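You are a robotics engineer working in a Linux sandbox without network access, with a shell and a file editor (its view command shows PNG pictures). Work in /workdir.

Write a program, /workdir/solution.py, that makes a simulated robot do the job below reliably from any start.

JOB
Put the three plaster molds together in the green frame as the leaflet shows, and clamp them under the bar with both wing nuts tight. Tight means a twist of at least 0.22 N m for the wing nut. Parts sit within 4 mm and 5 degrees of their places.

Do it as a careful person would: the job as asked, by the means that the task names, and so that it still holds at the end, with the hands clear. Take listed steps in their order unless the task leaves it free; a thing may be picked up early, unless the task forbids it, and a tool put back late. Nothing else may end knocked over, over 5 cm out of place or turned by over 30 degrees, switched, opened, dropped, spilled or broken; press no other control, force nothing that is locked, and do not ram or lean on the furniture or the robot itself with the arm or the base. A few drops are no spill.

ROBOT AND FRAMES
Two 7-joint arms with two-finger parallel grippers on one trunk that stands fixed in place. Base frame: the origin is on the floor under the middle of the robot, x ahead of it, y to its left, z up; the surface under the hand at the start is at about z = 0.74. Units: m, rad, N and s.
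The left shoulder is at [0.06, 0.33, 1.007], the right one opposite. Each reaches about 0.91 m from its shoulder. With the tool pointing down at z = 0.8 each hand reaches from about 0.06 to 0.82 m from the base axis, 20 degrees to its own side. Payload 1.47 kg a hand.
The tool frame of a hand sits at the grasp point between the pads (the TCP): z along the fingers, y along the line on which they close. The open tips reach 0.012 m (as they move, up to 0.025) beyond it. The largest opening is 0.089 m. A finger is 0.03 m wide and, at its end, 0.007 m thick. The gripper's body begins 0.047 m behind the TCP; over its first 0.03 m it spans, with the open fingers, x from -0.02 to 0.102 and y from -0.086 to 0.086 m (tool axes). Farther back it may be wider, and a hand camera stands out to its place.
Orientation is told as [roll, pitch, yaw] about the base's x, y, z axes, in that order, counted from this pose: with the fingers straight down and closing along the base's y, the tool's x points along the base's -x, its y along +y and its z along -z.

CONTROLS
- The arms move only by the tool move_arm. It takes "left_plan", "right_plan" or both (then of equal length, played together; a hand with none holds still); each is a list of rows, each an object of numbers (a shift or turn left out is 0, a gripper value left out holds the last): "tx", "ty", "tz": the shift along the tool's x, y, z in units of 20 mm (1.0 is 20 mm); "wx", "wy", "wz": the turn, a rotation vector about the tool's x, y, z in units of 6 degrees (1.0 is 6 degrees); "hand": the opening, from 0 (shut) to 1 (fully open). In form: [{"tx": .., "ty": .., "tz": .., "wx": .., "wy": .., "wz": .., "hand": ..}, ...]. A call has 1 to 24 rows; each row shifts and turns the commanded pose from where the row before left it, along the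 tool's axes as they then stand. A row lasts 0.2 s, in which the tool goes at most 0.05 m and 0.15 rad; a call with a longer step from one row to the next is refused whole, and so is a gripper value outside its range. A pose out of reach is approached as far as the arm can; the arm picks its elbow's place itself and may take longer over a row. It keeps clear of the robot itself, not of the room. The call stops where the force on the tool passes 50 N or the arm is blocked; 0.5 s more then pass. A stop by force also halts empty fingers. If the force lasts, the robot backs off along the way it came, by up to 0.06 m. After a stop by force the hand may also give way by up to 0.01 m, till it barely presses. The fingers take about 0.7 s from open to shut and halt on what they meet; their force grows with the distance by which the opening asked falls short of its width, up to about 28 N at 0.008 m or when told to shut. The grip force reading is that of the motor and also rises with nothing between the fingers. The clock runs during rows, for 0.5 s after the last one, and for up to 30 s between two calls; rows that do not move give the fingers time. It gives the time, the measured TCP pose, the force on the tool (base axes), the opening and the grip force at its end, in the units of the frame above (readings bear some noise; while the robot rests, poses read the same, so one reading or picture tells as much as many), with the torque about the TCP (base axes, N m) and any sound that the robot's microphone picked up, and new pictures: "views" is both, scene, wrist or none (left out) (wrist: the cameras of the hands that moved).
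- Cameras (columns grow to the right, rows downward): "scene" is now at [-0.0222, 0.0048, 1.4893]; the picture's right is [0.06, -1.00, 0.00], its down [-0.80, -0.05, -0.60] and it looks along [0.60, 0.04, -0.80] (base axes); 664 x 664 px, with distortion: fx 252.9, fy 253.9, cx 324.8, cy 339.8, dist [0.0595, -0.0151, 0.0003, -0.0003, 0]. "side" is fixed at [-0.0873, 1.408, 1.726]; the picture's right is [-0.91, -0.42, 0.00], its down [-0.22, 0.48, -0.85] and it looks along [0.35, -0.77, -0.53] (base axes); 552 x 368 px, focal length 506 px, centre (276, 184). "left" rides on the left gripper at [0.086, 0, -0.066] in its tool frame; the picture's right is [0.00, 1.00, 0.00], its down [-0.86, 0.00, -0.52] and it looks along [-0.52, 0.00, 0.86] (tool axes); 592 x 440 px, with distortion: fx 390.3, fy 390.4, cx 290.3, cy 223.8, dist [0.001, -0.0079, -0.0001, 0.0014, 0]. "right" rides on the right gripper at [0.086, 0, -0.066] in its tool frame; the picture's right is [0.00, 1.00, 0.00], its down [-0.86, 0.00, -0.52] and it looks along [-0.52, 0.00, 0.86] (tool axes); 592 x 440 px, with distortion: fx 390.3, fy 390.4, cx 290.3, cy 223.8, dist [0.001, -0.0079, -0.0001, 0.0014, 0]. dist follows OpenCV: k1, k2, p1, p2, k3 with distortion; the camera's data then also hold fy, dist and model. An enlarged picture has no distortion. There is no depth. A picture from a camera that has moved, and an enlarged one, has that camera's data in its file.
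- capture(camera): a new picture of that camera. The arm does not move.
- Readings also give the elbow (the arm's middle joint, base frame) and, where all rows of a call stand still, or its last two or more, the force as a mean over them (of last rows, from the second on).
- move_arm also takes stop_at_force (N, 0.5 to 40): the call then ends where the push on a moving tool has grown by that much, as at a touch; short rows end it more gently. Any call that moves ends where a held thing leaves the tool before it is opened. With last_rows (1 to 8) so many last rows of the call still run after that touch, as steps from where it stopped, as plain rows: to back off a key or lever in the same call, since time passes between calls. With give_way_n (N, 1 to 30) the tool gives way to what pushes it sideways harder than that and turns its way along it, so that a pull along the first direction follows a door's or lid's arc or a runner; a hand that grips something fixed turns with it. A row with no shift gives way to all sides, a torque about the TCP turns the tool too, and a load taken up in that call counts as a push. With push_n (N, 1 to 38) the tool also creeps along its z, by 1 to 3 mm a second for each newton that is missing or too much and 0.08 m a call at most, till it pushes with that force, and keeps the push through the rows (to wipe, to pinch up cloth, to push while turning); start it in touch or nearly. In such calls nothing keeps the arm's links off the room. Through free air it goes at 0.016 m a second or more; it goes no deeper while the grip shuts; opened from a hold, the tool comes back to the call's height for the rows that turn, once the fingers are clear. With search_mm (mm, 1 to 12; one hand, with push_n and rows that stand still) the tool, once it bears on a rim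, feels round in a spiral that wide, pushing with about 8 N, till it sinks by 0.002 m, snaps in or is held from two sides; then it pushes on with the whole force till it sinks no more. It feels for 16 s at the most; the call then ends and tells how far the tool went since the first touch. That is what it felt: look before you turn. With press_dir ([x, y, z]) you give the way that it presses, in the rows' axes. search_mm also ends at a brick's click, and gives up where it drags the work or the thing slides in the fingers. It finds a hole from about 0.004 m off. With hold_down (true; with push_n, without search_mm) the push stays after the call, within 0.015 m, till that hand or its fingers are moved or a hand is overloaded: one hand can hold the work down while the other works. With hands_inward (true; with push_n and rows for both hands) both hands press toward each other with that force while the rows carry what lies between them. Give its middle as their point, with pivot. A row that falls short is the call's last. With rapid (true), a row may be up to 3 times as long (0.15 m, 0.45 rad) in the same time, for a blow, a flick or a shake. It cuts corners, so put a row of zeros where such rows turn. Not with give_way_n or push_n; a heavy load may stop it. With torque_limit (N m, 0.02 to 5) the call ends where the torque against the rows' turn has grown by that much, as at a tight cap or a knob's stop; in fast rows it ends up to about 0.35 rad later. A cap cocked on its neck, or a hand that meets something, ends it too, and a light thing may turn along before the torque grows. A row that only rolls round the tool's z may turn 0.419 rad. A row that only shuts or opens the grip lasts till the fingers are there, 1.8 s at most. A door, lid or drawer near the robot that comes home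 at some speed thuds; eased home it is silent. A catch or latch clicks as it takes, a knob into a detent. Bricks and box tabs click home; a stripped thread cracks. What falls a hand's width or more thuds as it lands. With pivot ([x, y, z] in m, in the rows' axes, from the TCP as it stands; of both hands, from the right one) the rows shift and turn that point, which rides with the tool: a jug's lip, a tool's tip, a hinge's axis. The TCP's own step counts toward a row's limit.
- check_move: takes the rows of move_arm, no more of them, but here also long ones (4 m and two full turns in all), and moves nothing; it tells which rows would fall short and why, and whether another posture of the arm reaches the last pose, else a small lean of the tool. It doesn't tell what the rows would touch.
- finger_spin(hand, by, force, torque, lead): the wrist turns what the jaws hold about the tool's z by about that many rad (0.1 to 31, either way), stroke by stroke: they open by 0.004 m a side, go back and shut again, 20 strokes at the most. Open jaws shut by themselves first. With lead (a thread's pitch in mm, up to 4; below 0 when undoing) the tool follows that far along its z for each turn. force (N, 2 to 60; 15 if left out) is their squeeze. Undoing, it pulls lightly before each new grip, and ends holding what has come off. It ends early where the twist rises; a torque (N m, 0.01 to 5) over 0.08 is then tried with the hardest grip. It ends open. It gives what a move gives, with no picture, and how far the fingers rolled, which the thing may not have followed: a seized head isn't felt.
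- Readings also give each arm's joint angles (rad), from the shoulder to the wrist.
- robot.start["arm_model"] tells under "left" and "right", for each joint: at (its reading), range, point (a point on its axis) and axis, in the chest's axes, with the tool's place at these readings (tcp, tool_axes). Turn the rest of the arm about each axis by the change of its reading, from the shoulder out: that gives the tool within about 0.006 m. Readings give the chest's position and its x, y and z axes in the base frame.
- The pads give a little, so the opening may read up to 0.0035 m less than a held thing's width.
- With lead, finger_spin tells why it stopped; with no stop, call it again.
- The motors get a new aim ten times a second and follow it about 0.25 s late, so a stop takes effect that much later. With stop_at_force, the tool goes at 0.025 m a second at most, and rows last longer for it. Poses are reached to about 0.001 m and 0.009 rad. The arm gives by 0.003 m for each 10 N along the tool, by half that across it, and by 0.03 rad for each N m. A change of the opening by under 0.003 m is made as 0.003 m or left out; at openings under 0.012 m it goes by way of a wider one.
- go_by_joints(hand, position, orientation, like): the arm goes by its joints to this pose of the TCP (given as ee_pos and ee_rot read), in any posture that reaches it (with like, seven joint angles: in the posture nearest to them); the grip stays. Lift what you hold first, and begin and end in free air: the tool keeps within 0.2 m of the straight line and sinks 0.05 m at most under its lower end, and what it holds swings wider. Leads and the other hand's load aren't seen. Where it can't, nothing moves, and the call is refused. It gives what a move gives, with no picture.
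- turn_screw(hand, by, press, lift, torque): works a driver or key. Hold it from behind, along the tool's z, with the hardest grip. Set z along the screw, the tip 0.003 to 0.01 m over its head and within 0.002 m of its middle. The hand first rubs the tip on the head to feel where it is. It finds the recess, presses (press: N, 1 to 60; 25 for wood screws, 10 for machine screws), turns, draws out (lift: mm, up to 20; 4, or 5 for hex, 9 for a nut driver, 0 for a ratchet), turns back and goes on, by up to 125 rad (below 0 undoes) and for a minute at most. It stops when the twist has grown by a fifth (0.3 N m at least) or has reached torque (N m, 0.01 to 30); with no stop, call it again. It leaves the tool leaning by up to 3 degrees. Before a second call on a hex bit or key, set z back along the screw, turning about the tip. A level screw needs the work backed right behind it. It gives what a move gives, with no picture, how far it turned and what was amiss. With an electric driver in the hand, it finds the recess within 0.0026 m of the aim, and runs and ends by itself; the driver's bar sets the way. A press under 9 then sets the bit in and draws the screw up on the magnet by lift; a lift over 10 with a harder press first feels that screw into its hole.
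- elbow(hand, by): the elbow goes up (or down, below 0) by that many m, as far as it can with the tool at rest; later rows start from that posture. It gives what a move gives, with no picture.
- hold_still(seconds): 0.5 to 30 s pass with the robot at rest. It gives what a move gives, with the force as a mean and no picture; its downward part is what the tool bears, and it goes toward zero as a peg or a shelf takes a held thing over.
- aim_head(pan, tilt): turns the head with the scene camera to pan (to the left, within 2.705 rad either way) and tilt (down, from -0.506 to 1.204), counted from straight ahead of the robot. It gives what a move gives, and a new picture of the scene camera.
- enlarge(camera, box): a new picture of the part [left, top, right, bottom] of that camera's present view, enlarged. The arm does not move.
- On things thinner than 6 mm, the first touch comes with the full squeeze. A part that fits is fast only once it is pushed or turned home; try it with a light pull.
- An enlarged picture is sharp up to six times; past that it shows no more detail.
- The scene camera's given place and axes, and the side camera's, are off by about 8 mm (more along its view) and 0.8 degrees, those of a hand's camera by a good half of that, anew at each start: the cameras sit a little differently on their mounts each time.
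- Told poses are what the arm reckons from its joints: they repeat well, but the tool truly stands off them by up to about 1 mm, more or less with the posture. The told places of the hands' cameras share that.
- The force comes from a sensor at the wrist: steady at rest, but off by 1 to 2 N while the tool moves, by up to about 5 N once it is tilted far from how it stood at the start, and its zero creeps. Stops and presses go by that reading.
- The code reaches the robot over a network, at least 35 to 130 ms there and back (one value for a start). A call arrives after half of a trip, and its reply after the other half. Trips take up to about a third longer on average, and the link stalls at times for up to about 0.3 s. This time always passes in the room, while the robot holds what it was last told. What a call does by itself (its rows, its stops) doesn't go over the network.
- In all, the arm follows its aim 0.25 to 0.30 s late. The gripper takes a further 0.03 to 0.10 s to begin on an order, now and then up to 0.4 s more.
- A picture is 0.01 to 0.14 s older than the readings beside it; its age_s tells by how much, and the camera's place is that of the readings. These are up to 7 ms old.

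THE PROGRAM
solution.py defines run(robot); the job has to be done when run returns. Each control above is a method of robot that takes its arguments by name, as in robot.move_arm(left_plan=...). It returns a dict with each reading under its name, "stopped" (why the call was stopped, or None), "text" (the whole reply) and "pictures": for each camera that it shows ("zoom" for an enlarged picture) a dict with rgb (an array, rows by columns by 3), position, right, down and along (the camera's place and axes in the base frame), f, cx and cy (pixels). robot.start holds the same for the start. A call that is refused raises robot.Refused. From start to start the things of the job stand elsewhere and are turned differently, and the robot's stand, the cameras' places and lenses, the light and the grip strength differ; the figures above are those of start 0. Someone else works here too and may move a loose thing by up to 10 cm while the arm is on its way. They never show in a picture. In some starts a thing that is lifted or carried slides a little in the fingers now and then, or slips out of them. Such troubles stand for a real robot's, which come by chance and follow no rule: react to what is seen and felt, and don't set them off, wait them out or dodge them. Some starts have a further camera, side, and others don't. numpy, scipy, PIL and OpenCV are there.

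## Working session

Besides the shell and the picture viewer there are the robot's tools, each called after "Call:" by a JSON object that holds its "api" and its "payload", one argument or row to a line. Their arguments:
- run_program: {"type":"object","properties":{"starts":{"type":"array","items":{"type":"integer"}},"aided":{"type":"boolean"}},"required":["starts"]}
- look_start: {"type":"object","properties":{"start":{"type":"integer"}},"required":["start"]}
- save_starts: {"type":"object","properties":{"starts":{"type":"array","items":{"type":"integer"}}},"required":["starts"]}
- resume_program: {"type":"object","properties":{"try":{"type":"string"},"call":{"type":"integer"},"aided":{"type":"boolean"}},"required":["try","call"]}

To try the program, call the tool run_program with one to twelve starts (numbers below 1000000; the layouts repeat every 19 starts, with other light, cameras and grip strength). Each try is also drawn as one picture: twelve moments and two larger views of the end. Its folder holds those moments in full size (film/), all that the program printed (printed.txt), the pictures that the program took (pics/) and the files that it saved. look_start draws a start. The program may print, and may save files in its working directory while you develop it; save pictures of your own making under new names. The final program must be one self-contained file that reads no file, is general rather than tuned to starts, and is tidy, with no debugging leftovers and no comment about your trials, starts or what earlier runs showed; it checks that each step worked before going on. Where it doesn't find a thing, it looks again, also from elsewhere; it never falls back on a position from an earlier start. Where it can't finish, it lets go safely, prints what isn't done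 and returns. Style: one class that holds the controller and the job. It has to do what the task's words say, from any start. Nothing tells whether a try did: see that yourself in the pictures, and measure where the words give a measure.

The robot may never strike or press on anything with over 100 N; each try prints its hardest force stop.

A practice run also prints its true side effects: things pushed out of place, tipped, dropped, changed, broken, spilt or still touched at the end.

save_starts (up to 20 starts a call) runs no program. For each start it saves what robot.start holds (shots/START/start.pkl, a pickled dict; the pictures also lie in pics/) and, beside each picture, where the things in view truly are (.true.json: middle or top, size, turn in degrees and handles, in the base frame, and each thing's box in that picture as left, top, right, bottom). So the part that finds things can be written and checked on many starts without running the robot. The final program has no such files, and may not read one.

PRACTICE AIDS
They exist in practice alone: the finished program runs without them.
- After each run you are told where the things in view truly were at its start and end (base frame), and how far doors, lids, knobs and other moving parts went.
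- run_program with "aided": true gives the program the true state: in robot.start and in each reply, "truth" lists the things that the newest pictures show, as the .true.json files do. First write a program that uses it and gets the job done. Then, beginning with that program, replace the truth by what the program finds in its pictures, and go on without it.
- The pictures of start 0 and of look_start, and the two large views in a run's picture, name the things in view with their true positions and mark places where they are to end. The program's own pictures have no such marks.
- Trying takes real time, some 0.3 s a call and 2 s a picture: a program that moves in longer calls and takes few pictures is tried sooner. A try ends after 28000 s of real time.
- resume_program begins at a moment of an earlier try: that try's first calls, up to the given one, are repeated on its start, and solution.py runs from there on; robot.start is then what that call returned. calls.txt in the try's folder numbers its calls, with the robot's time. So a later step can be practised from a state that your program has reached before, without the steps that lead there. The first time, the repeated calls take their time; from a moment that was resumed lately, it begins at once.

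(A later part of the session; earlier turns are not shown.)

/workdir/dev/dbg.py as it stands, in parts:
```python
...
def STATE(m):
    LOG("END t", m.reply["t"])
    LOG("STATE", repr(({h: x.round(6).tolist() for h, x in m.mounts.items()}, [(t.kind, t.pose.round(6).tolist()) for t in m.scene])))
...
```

```bash
cd /workdir/runs; cat > /workdir/dev/lg <<'E'
#!/bin/bash
# short form of a run's log
grep -v "^  frame\|^STATE\|^  revise\|^  regrip\|^  twist" $1/log.txt | awk '/glance/{l=$0; next} /saved/{print "  " $2, substr(l,10,140); next} {print substr($0,1,170)}'
E
chmod +x /workdir/dev/lg; for r in 015_start2 015_start3; do /workdir/dev/lg $r | grep "MOVE\|LOOK\|SURV\|misfit\|left the\|aside\|found\|forget\|END\|thread\|off" | awk '/misfit|left the|thread|off/{printf " |%s", substr($0,2,50); next} {printf "\n%s", $0}' | sed 's/yaw [-0-9.]* //; s/stop stopped in//'; done
```

```text
SURVEY t 16.8
MOVE foot [400.4, 385.8, 763.0] tilt 0.0 left final 1.7 w 0.052  lean 0 0 to [0.46  0.05  0.773] t 76.3 | misfit [1.  0.  0.3]
MOVE foot [591.2, 358.1, 757.3] tilt 14.6 left final 3.3 w 0.052  lean 15 0 to [0.46  0.138 0.773] t 140.0 | misfit [0.5 0.  0.3]
MOVE foot [283.1, 354.7, 763.0] tilt 0.0 left final 5.1 w 0.052  lean 0 0 to [ 0.461 -0.038  0.773] t 174.9
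  aside [0.445 0.37  0.763] | misfit [406.7  10.   49.6]
MOVE foot [446.7, 369.5, 763.0] tilt 0.0 left final 3.3 w 0.052  lean 0 0 to [ 0.467 -0.037  0.773] t 215.6
  aside [0.445 0.37  0.763] | misfit [406.5  10.   50. ]
MOVE foot [444.9, 368.7, 763.0] tilt 0.0 left final 3.2 w 0.052  lean 15 15 to [ 0.461 -0.037  0.773] t 257.3
  aside [0.445 0.37  0.763] | misfit [409.2  10.   89.5]
MOVE foot [446.0, 369.7, 763.0] tilt 0.0 left final 3.4 w 0.052  lean 0 0 to [ 0.461 -0.039  0.773] t 337.3 | misfit [1.2 0.  0.2]
MOVE half [497.6, -181.4, 785.0] tilt 0.0 right final 0.8 w 0.052  lean 0 0 to [0.482 0.049 0.812] t 377.2 | off 4.7 0.36 | off 5.1 0.52 | misfit [1.5 0.  2. ]
MOVE half [476.4, 283.0, 785.0] tilt 0.0 left final 0.7 w 0.052  lean 0 0 to [0.481 0.138 0.812] t 423.5 | off 2.7 0.37 | off 2.1 0.56
LOOK FOR [0.476 0.285 0.785] [] t 452.6
  forget half [476.7, 280.7, 785.0] tilt 0.0 R0.78/0.87/3.00
  found half [489.6, 354.3, 785.0] tilt 0.0 R0.77/0.93/1.88
MOVE half [411.0, -190.3, 785.0] tilt 0.0 left final 0.9 w 0.052  lean 0 0 to [ 0.482 -0.04   0.812] t 471.2 | misfit [1.3 0.  0.8]
MOVE half [489.6, 354.3, 785.0] tilt 0.0 left final 0.9 w 0.052  lean 0 0 to [0.482 0.138 0.812] t 515.5
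  aside [0.485 0.295 0.785] | misfit [156.5  27.   87.8]
MOVE half [480.0, 47.4, 812.0] tilt 0.0 right final 0.3 w 0.052  lean 0 0 to [0.481 0.048 0.812] t 597.0 | misfit [1.3 0.  1.4]
MOVE half [484.7, 293.9, 785.0] tilt 0.0 left final 0.7 w 0.052  lean 0 0 to [0.482 0.139 0.812] t 635.9 | misfit [0.6 0.  0.6]
MOVE half [300.0, -190.4, 785.0] tilt 0.0 left final 1.0 w 0.052  lean 0 0 to [0.439 0.049 0.812] t 677.8 | misfit [2.1 0.  0.6]
MOVE half [388.2, 284.7, 785.0] tilt 0.0 left final 1.5 w 0.052  lean 0 0 to [0.44  0.139 0.812] t 714.3 | misfit [1.1 0.  0.2]
MOVE half [265.3, 242.6, 785.0] tilt 0.0 left final 3.2 w 0.052  lean 0 0 to [ 0.44  -0.039  0.812] t 748.6
  aside [ 0.435 -0.195  0.785] | misfit [159.3  27.   90. ]
MOVE half [434.3, -195.5, 785.0] tilt 0.0 left final 2.4 w 0.052  lean 0 0 to [ 0.44  -0.037  0.812] t 793.8 | misfit [1.5 0.  1.1]
MOVE collar [506.7, -360.3, 760.8] tilt 10.8 right final 1.1 w 0.052  lean 11 0 to [ 0.461 -0.038  0.853] t 827.6 | misfit [1.6 0.  0.4]
MOVE collar [348.2, -282.4, 764.0] tilt 0.0 right final 1.8 w 0.052  lean 15 15 to [0.46  0.05  0.853] t 867.5 | misfit [1.3 0.  0.7]
MOVE collar [391.9, -367.1, 752.0] tilt 0.0 right final 4.0 w 0.052  lean 15 15 to [0.461 0.139 0.853] t 902.4 | off 3.6 0.47 | off 3.4 0.11 | misfit [1.1 0.  0.2]
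MOVE bar [339.7, 49.4, 761.0] tilt 0.0 right final 0.8 w 0.044  lean 0 0 to [0.461 0.051 0.874] t 939.4 | misfit [0.6 0.  0.3]
MOVE nut [233.9, -103.2, 759.1] tilt 128.2 left park 7.6 w 0.046  lean 32 66 to [ 0.42  -0.195  0.767] t 969.6 | off 41.7 8.68 | off 41.8 8.55
LOOK FOR [ 0.234 -0.103  0.759] [] t 992.2
MOVE nut [278.3, 3.9, 759.2] tilt 119.2 right park 12.3 w 0.046  lean 1 1 to [0.33  0.18  0.759] t 1014.6
MOVE nut [333.8, 181.7, 759.2] tilt 119.3 right park 12.1 w 0.046  lean 1 1 to [0.335 0.18  0.759] t 1056.3
MOVE nut [340.2, 180.7, 759.2] tilt 117.9 right park 12.1 w 0.046  lean 2 1 to [0.335 0.18  0.759] t 1091.2
MOVE nut [331.5, 181.6, 759.3] tilt 117.9 right park 12.0 w 0.046  lean 2 1 to [0.33  0.18  0.759] t 1125.3
MOVE nut [330.9, 179.8, 759.4] tilt 121.6 right park 12.0 w 0.046  lean 2 1 to [0.33  0.18  0.759] t 1160.5
MOVE nut [335.0, 177.7, 759.4] tilt 118.7 right park 12.2 w 0.046  lean 2 1 to [0.335 0.18  0.759] t 1195.8
MOVE nut [332.8, 181.7, 759.4] tilt 120.4 right park 12.0 w 0.046  lean 1 1 to [0.335 0.18  0.759] t 1230.6
MOVE nut [336.7, 178.1, 759.3] tilt 117.7 right park 12.3 w 0.046  lean 3 1 to [0.335 0.18  0.759] t 1266.4
MOVE nut [333.8, 179.3, 759.2] tilt 119.1 right park 12.0 w 0.046  lean 1 1 to [0.335 0.18  0.759] t 1301.4
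MOVE nut [338.0, 179.1, 759.2] tilt 119.1 right park 12.1 w 0.046  lean 2 1 to [0.335 0.18  0.759] t 1336.6
MOVE nut [333.2, 181.4, 759.5] tilt 120.2 right park 12.0 w 0.046  lean 2 1 to [0.335 0.18  0.759] t 1371.1
MOVE nut [339.8, 178.3, 759.2] tilt 118.7 right park 12.1 w 0.046  lean 2 1 to [0.335 0.18  0.759] t 1408.2
MOVE nut [335.7, 179.3, 759.2] tilt 120.5 right park 11.9 w 0.046  lean 1 1 to [0.335 0.18  0.759] t 1441.6
MOVE nut [335.5, 179.7, 759.3] tilt 120.4 right park 12.0 w 0.046  lean 1 1 to [0.335 0.18  0.759] t 1475.5
MOVE nut [334.0, 183.0, 759.3] tilt 119.3 right park 12.1 w 0.046  lean 2 1 to [0.335 0.185 0.759] t 1511.0
MOVE nut [340.6, 186.0, 759.2] tilt 118.0 right park 12.1 w 0.046  lean 2 1 to [0.335 0.185 0.759] t 1546.7
MOVE nut [334.9, 186.6, 759.2] tilt 118.0 right park 7.6 w 0.046  lean 53 31 to [0.335 0.185 0.767] t 1581.8 | off 31.7 21.79 | off 31.6 21.08
LOOK FOR [0.335 0.187 0.759] [] t 1598.3
MOVE nut [332.3, 186.8, 759.4] tilt 114.3 right park 13.6 w 0.046  lean 4 4 to [0.33  0.185 0.759] t 1619.5 | off 3.0 0.21
MOVE nut [325.8, 184.1, 759.5] tilt 120.6 right park 12.2 w 0.046  lean 2 1 to [0.325 0.185 0.759] t 1665.4
MOVE nut [330.1, 188.1, 759.4] tilt 121.0 right park 12.1 w 0.046  lean 1 1 to [0.33  0.19  0.759] t 1700.9
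MOVE nut [335.0, 192.0, 759.2] tilt 119.1 right park 12.0 w 0.046  lean 1 1 to [0.335 0.19  0.759] t 1736.5
MOVE nut [339.1, 192.4, 759.2] tilt 118.0 right park 7.5 w 0.046  lean 53 31 to [0.335 0.19  0.767] t 1770.7 | off 26.8 0.27 | off 29.0 0.18
  aside [0.335 0.19  0.767]
MOVE nut [326.4, 192.4, 763.0] tilt 35.1 right park 1.3 w 0.046  lean 2 17 to [0.325 0.19  0.766] t 1818.8
MOVE nut [326.7, 196.2, 764.0] tilt 0.0 right final 0.7 w 0.0033  lean 0 0 to [ 0.462 -0.1    0.902] t 1854.0 | thread True [0. 0. 0.] -31 | off 2.2 0.66 | misfit [1.3 0.9 0. ]
MOVE nut [235.8, -101.6, 754.4] tilt 134.1 left park 5.6 w 0.03 rough lean 0 0 to [ 0.305 -0.22   0.766] t 1965.3
MOVE nut [311.1, -212.6, 765.4] tilt 134.2 left park 3.1 w 0.028 rough lean 0 0 to [ 0.335 -0.1    0.765] t 2006.3
LOOK FOR [ 0.308 -0.21   0.765] [] t 2026.8
  forget nut [313.8, -214.3, 765.5] tilt 131.6 R0.51/0.67/1.20
  found nut [310.1, -223.6, 760.1] tilt 94.9 R0.58/0.90/0.76
MOVE nut [310.1, -223.6, 760.1] tilt 94.9 right park 14.1 w 0.045 rough lean 0 62 to [0.335 0.06  0.767] t 2049.8
LOOK FOR [ 0.31  -0.224  0.76 ] [] t 2075.7
  forget nut [315.8, -225.6, 759.9] tilt 96.2 R0.58/0.90/0.76
  found nut [312.5, -231.0, 759.3] tilt 118.8 R0.60/0.90/0.77
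MOVE nut [312.5, -231.0, 759.3] tilt 118.8 right park 13.9 w 0.046  lean 2 1 to [ 0.485 -0.21   0.759] t 2090.5
MOVE nut [485.6, -209.8, 759.2] tilt 119.3 left park 7.6 w 0.046  lean 54 31 to [ 0.485 -0.21   0.767] t 2135.1
MOVE nut [476.4, -211.1, 764.0] tilt 0.0 left final 0.9 w 0.0033  lean 0 0 to [0.461 0.201 0.902] t 2178.2 | off 2.0 0.38 | thread True [0. 0. 0.] 58 | misfit [0.7 0.7 0. ]
END t 2295.3
SURVEY t 16.6
MOVE foot [410.4, 326.3, 763.0] tilt 0.0 left final 1.7 w 0.052  lean 0 0 to [ 0.461 -0.     0.773] t 77.1 | misfit [1.1 0.  0.3]
MOVE foot [572.9, 325.9, 761.4] tilt 12.9 left final 2.9 w 0.052  lean 5 15 to [ 0.461 -0.089  0.773] t 140.7 | off 2.0 0.52 | misfit [0.2 0.  0.4]
MOVE foot [277.2, 369.5, 763.0] tilt 0.0 left final 4.1 w 0.052  lean 30 30 to [0.461 0.087 0.773] t 176.0 | misfit [1.6 2.9 3.9]
MOVE foot [458.9, 85.8, 775.9] tilt 3.8 left final 3.1 w 0.052  lean 19 15 to [0.46  0.087 0.773] t 210.5 | misfit [1.3 0.  0.3]
MOVE half [422.7, -215.8, 785.0] tilt 0.0 right final 0.7 w 0.052  lean 0 0 to [ 0.48  -0.089  0.812] t 237.9 | misfit [1.8 0.  0.4]
MOVE half [400.7, 238.8, 785.0] tilt 0.0 left final 0.8 w 0.052  lean 0 0 to [0.481 0.088 0.812] t 278.9 | misfit [0.7 0.  0. ]
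MOVE half [314.0, 239.5, 785.0] tilt 0.0 right final 1.2 w 0.052  lean 0 0 to [ 0.483 -0.002  0.812] t 332.7 | misfit [1.7 0.  0.7]
MOVE half [473.8, 246.8, 785.0] tilt 0.0 left final 0.9 w 0.052  lean 0 0 to [0.439 0.089 0.812] t 374.7
  aside [0.44  0.245 0.785] | misfit [159.6  27.   49.9]
MOVE half [440.4, 245.5, 785.0] tilt 0.0 left final 0.9 w 0.052  lean 0 0 to [ 0.441 -0.003  0.812] t 462.9 | misfit [0.8 0.  2. ]
MOVE half [277.3, -232.6, 785.0] tilt 0.0 right final 3.9 w 0.052  lean 0 0 to [ 0.44  -0.09   0.812] t 512.1 | misfit [1.  0.  0.2]
MOVE half [610.1, -312.6, 766.0] tilt 90.0 right park 6.0 w 0.043  lean 45 45 to [ 0.485 -0.255  0.785] t 552.6
MOVE half [485.8, -254.2, 785.0] tilt 0.0 right final 1.3 w 0.052  lean 0 0 to [0.44  0.091 0.812] t 588.9 | misfit [1.2 0.  0.2]
MOVE collar [397.7, -433.0, 757.6] tilt 6.8 right final 1.3 w 0.052  lean 7 0 to [ 0.46  -0.088  0.853] t 627.4 | misfit [1.6 0.  0.1]
MOVE collar [299.7, -427.6, 759.2] tilt 9.2 right final 2.5 w 0.052  lean 9 0 to [0.461 0.    0.853] t 660.0 | misfit [2.  0.  0.7]
SURVEY t 692.1
  found collar [546.6, -359.7, 764.0] tilt 0.0 R0.83/0.44/2.63
MOVE half [484.0, 87.2, 812.0] tilt 0.0 left final 0.4 w 0.052  lean 0 0 to [0.482 0.088 0.812] t 760.4 | misfit [0.4 0.  1.6]
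MOVE collar [546.6, -359.7, 764.0] tilt 0.0 right final 1.0 w 0.052  lean 0 0 to [0.461 0.087 0.853] t 809.3 | misfit [1.  0.  0.9]
MOVE bar [340.3, -0.9, 763.0] tilt 3.1 left final 0.9 w 0.044  lean 3 0 to [0.46  0.001 0.874] t 846.8 | misfit [0.9 0.  0.4]
MOVE nut [265.2, -19.0, 759.2] tilt 120.0 left park 12.5 w 0.046  lean 1 1 to [ 0.305 -0.21   0.759] t 896.3
MOVE nut [310.1, -210.0, 759.2] tilt 118.4 left park 12.1 w 0.046  lean 2 1 to [ 0.31  -0.21   0.759] t 938.9
MOVE nut [311.7, -210.0, 759.4] tilt 115.3 left park 12.7 w 0.046  lean 3 4 to [ 0.31  -0.21   0.759] t 980.0 | off 9.2 1.14
MOVE nut [314.7, -209.6, 759.3] tilt 117.7 left park 7.6 w 0.046  lean 53 31 to [ 0.315 -0.21   0.767] t 1021.4 | off 86.3 171.95 | off 94.8 148.14
LOOK FOR [ 0.315 -0.21   0.759] [] t 1033.7 | off 2.8 0.12
MOVE nut [253.8, 43.3, 759.9] tilt 117.4 right park 12.8 w 0.046  lean 5 1 to [0.31  0.165 0.759] t 1056.2
MOVE nut [314.1, 164.4, 759.2] tilt 118.2 right park 12.1 w 0.046  lean 2 1 to [0.315 0.165 0.759] t 1097.4
MOVE nut [316.9, 165.6, 759.4] tilt 115.9 right park 7.4 w 0.046  lean 51 31 to [0.315 0.165 0.767] t 1132.6 | off 44.9 76.6 | off 44.8 76.58
LOOK FOR [0.317 0.166 0.759] [] t 1147.6 | off 3.4 0.26
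MOVE nut [316.5, 164.3, 759.6] tilt 111.5 right park 16.4 w 0.046 rough lean 0 9 to [0.315 0.165 0.759] t 1170.0
LOOK FOR [0.317 0.166 0.76 ] [] t 1204.7
  forget nut [316.7, 165.3, 759.7] tilt 108.3 R0.65/0.93/1.25
  found nut [322.6, 172.5, 759.2] tilt 118.5 R0.70/0.93/0.75
MOVE nut [322.6, 172.5, 759.2] tilt 118.5 right park 12.0 w 0.046  lean 2 1 to [0.325 0.175 0.759] t 1226.6 | off 2.5 0.33
MOVE nut [329.9, 176.3, 759.3] tilt 119.9 right park 12.0 w 0.046  lean 1 1 to [0.33  0.175 0.759] t 1275.2
MOVE nut [327.5, 175.7, 759.2] tilt 119.4 right park 12.0 w 0.046  lean 1 1 to [0.33  0.175 0.759] t 1309.8
MOVE nut [331.5, 174.0, 759.5] tilt 118.1 right park 12.7 w 0.046  lean 4 4 to [0.33  0.175 0.759] t 1345.6
MOVE nut [334.9, 174.1, 759.2] tilt 118.6 right park 12.1 w 0.046  lean 2 1 to [0.335 0.175 0.759] t 1379.5
MOVE nut [333.2, 176.4, 759.3] tilt 120.0 right park 12.0 w 0.046  lean 1 1 to [0.335 0.175 0.759] t 1414.9
MOVE nut [338.8, 173.4, 759.3] tilt 117.7 right park 12.3 w 0.046  lean 3 1 to [0.34  0.175 0.759] t 1450.3
MOVE nut [343.5, 172.9, 759.1] tilt 119.9 right park 11.9 w 0.046  lean 1 1 to [0.34  0.175 0.759] t 1485.7
MOVE nut [334.9, 174.7, 759.2] tilt 121.1 right park 11.9 w 0.046  lean 1 1 to [0.335 0.175 0.759] t 1521.4
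MOVE nut [338.4, 173.2, 759.2] tilt 118.7 right park 12.1 w 0.046  lean 2 1 to [0.34  0.175 0.759] t 1554.1
MOVE nut [337.2, 176.5, 759.2] tilt 120.3 right park 11.9 w 0.046  lean 1 1 to [0.335 0.175 0.759] t 1588.7
MOVE nut [333.8, 175.7, 759.1] tilt 120.0 right park 11.8 w 0.046  lean 0 1 to [0.335 0.175 0.759] t 1623.3
MOVE nut [338.4, 173.2, 759.2] tilt 118.5 right park 12.2 w 0.046  lean 2 1 to [0.34  0.175 0.759] t 1657.2
MOVE nut [343.4, 174.1, 759.2] tilt 118.3 right park 12.1 w 0.046  lean 2 1 to [0.34  0.175 0.759] t 1692.8
MOVE nut [342.8, 173.9, 759.1] tilt 119.5 right park 12.0 w 0.046  lean 1 1 to [0.34  0.175 0.759] t 1728.0
MOVE nut [343.8, 174.2, 759.2] tilt 118.3 right park 12.0 w 0.046  lean 2 1 to [0.34  0.175 0.759] t 1763.1
MOVE nut [341.2, 174.3, 759.1] tilt 119.5 right park 11.9 w 0.046  lean 1 1 to [0.34  0.175 0.759] t 1797.1
MOVE nut [340.9, 174.5, 759.2] tilt 119.4 right park 7.6 w 0.046  lean 54 31 to [0.34  0.175 0.767] t 1831.3 | off 45.3 71.34 | off 53.6 63.68
LOOK FOR [0.341 0.174 0.759] [] t 1846.5 | off 3.2 0.41
MOVE nut [338.8, 173.4, 759.7] tilt 107.9 right park 17.2 w 0.046 rough lean 0 12 to [0.34  0.175 0.759] t 1868.5 | off 3.3 0.42
LOOK FOR [0.339 0.175 0.76 ] [] t 1903.5
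  forget nut [332.0, 175.4, 759.8] tilt 106.2 R0.70/0.93/0.75
  found nut [335.6, 169.4, 759.8] tilt 100.0 R0.67/0.90/0.79
MOVE nut [335.6, 169.4, 759.8] tilt 100.0 left park 11.7 w 0.046 rough lean 0 67 to [ 0.335 -0.11   0.767] t 1925.6
LOOK FOR [0.336 0.17  0.76 ] [] t 1956.8
  forget nut [329.1, 170.6, 765.0] tilt 99.8 R0.67/0.90/0.79
  found nut [333.7, 192.9, 764.0] tilt 0.0 R0.71/0.76/0.73
MOVE nut [333.7, 192.9, 764.0] tilt 0.0 right final 0.4 w 0.0033  lean 0 0 to [0.463 0.148 0.902] t 1970.5 | thread True [-0.1 -0.2  0.1] 9 | misfit [0.8 0.  3. ]
MOVE nut [460.5, 150.0, 898.0] tilt 8.9 left final 0.3 w 0.0033  lean 9 0 to [0.461 0.15  0.902] t 2108.6 | off 14.6 0.96 |  row 3 (left hand): the held thing
  aside [0.465 0.235 0.764]
  forget nut [461.2, 149.1, 938.3] tilt 7.4 R0.71/0.76/0.73
LOOK FOR [0.464 0.146 0.965] ['nut'] t 2134.3
SURVEY t 2149.4
MOVE nut [310.5, -208.5, 759.8] tilt 101.6 left park 20.6 w 0.046 rough lean 0 20 to [ 0.31  -0.21   0.759] t 2222.0 |  row 1 (left hand): the held thing
LOOK FOR [ 0.312 -0.209  0.76 ] ['nut'] t 2277.5
MOVE nut [308.2, -209.3, 759.9] tilt 99.3 left park 12.8 w 0.046 rough lean 0 66 to [ 0.31  -0.21   0.767] t 2299.8
LOOK FOR [ 0.31 -0.21  0.76] ['nut'] t 2330.5
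  forget nut [308.1, -214.6, 759.9] tilt 99.6 R0.67/0.94/1.28
  found nut [294.4, -214.4, 760.0] tilt 100.1 R0.68/0.88/0.75
MOVE nut [294.4, -214.4, 760.0] tilt 100.1 left park 11.4 w 0.046 rough lean 0 67 to [ 0.305 -0.215  0.767] t 2352.6
LOOK FOR [ 0.296 -0.216  0.76 ] ['nut'] t 2381.9
  forget nut [301.2, -219.4, 759.9] tilt 100.5 R0.68/0.88/0.75
  found nut [317.1, -230.6, 764.0] tilt 0.0 R0.69/0.75/0.71
MOVE nut [317.1, -230.6, 764.0] tilt 0.0 right final 1.8 w 0.0033  lean 0 0 to [ 0.461 -0.148  0.902] t 2404.5 | thread True [0. 0. 0.] 8 | misfit [0.7 0.5 0. ]
SURVEY t 2529.8 | off 2.0 0.42
END t 2631.6
```

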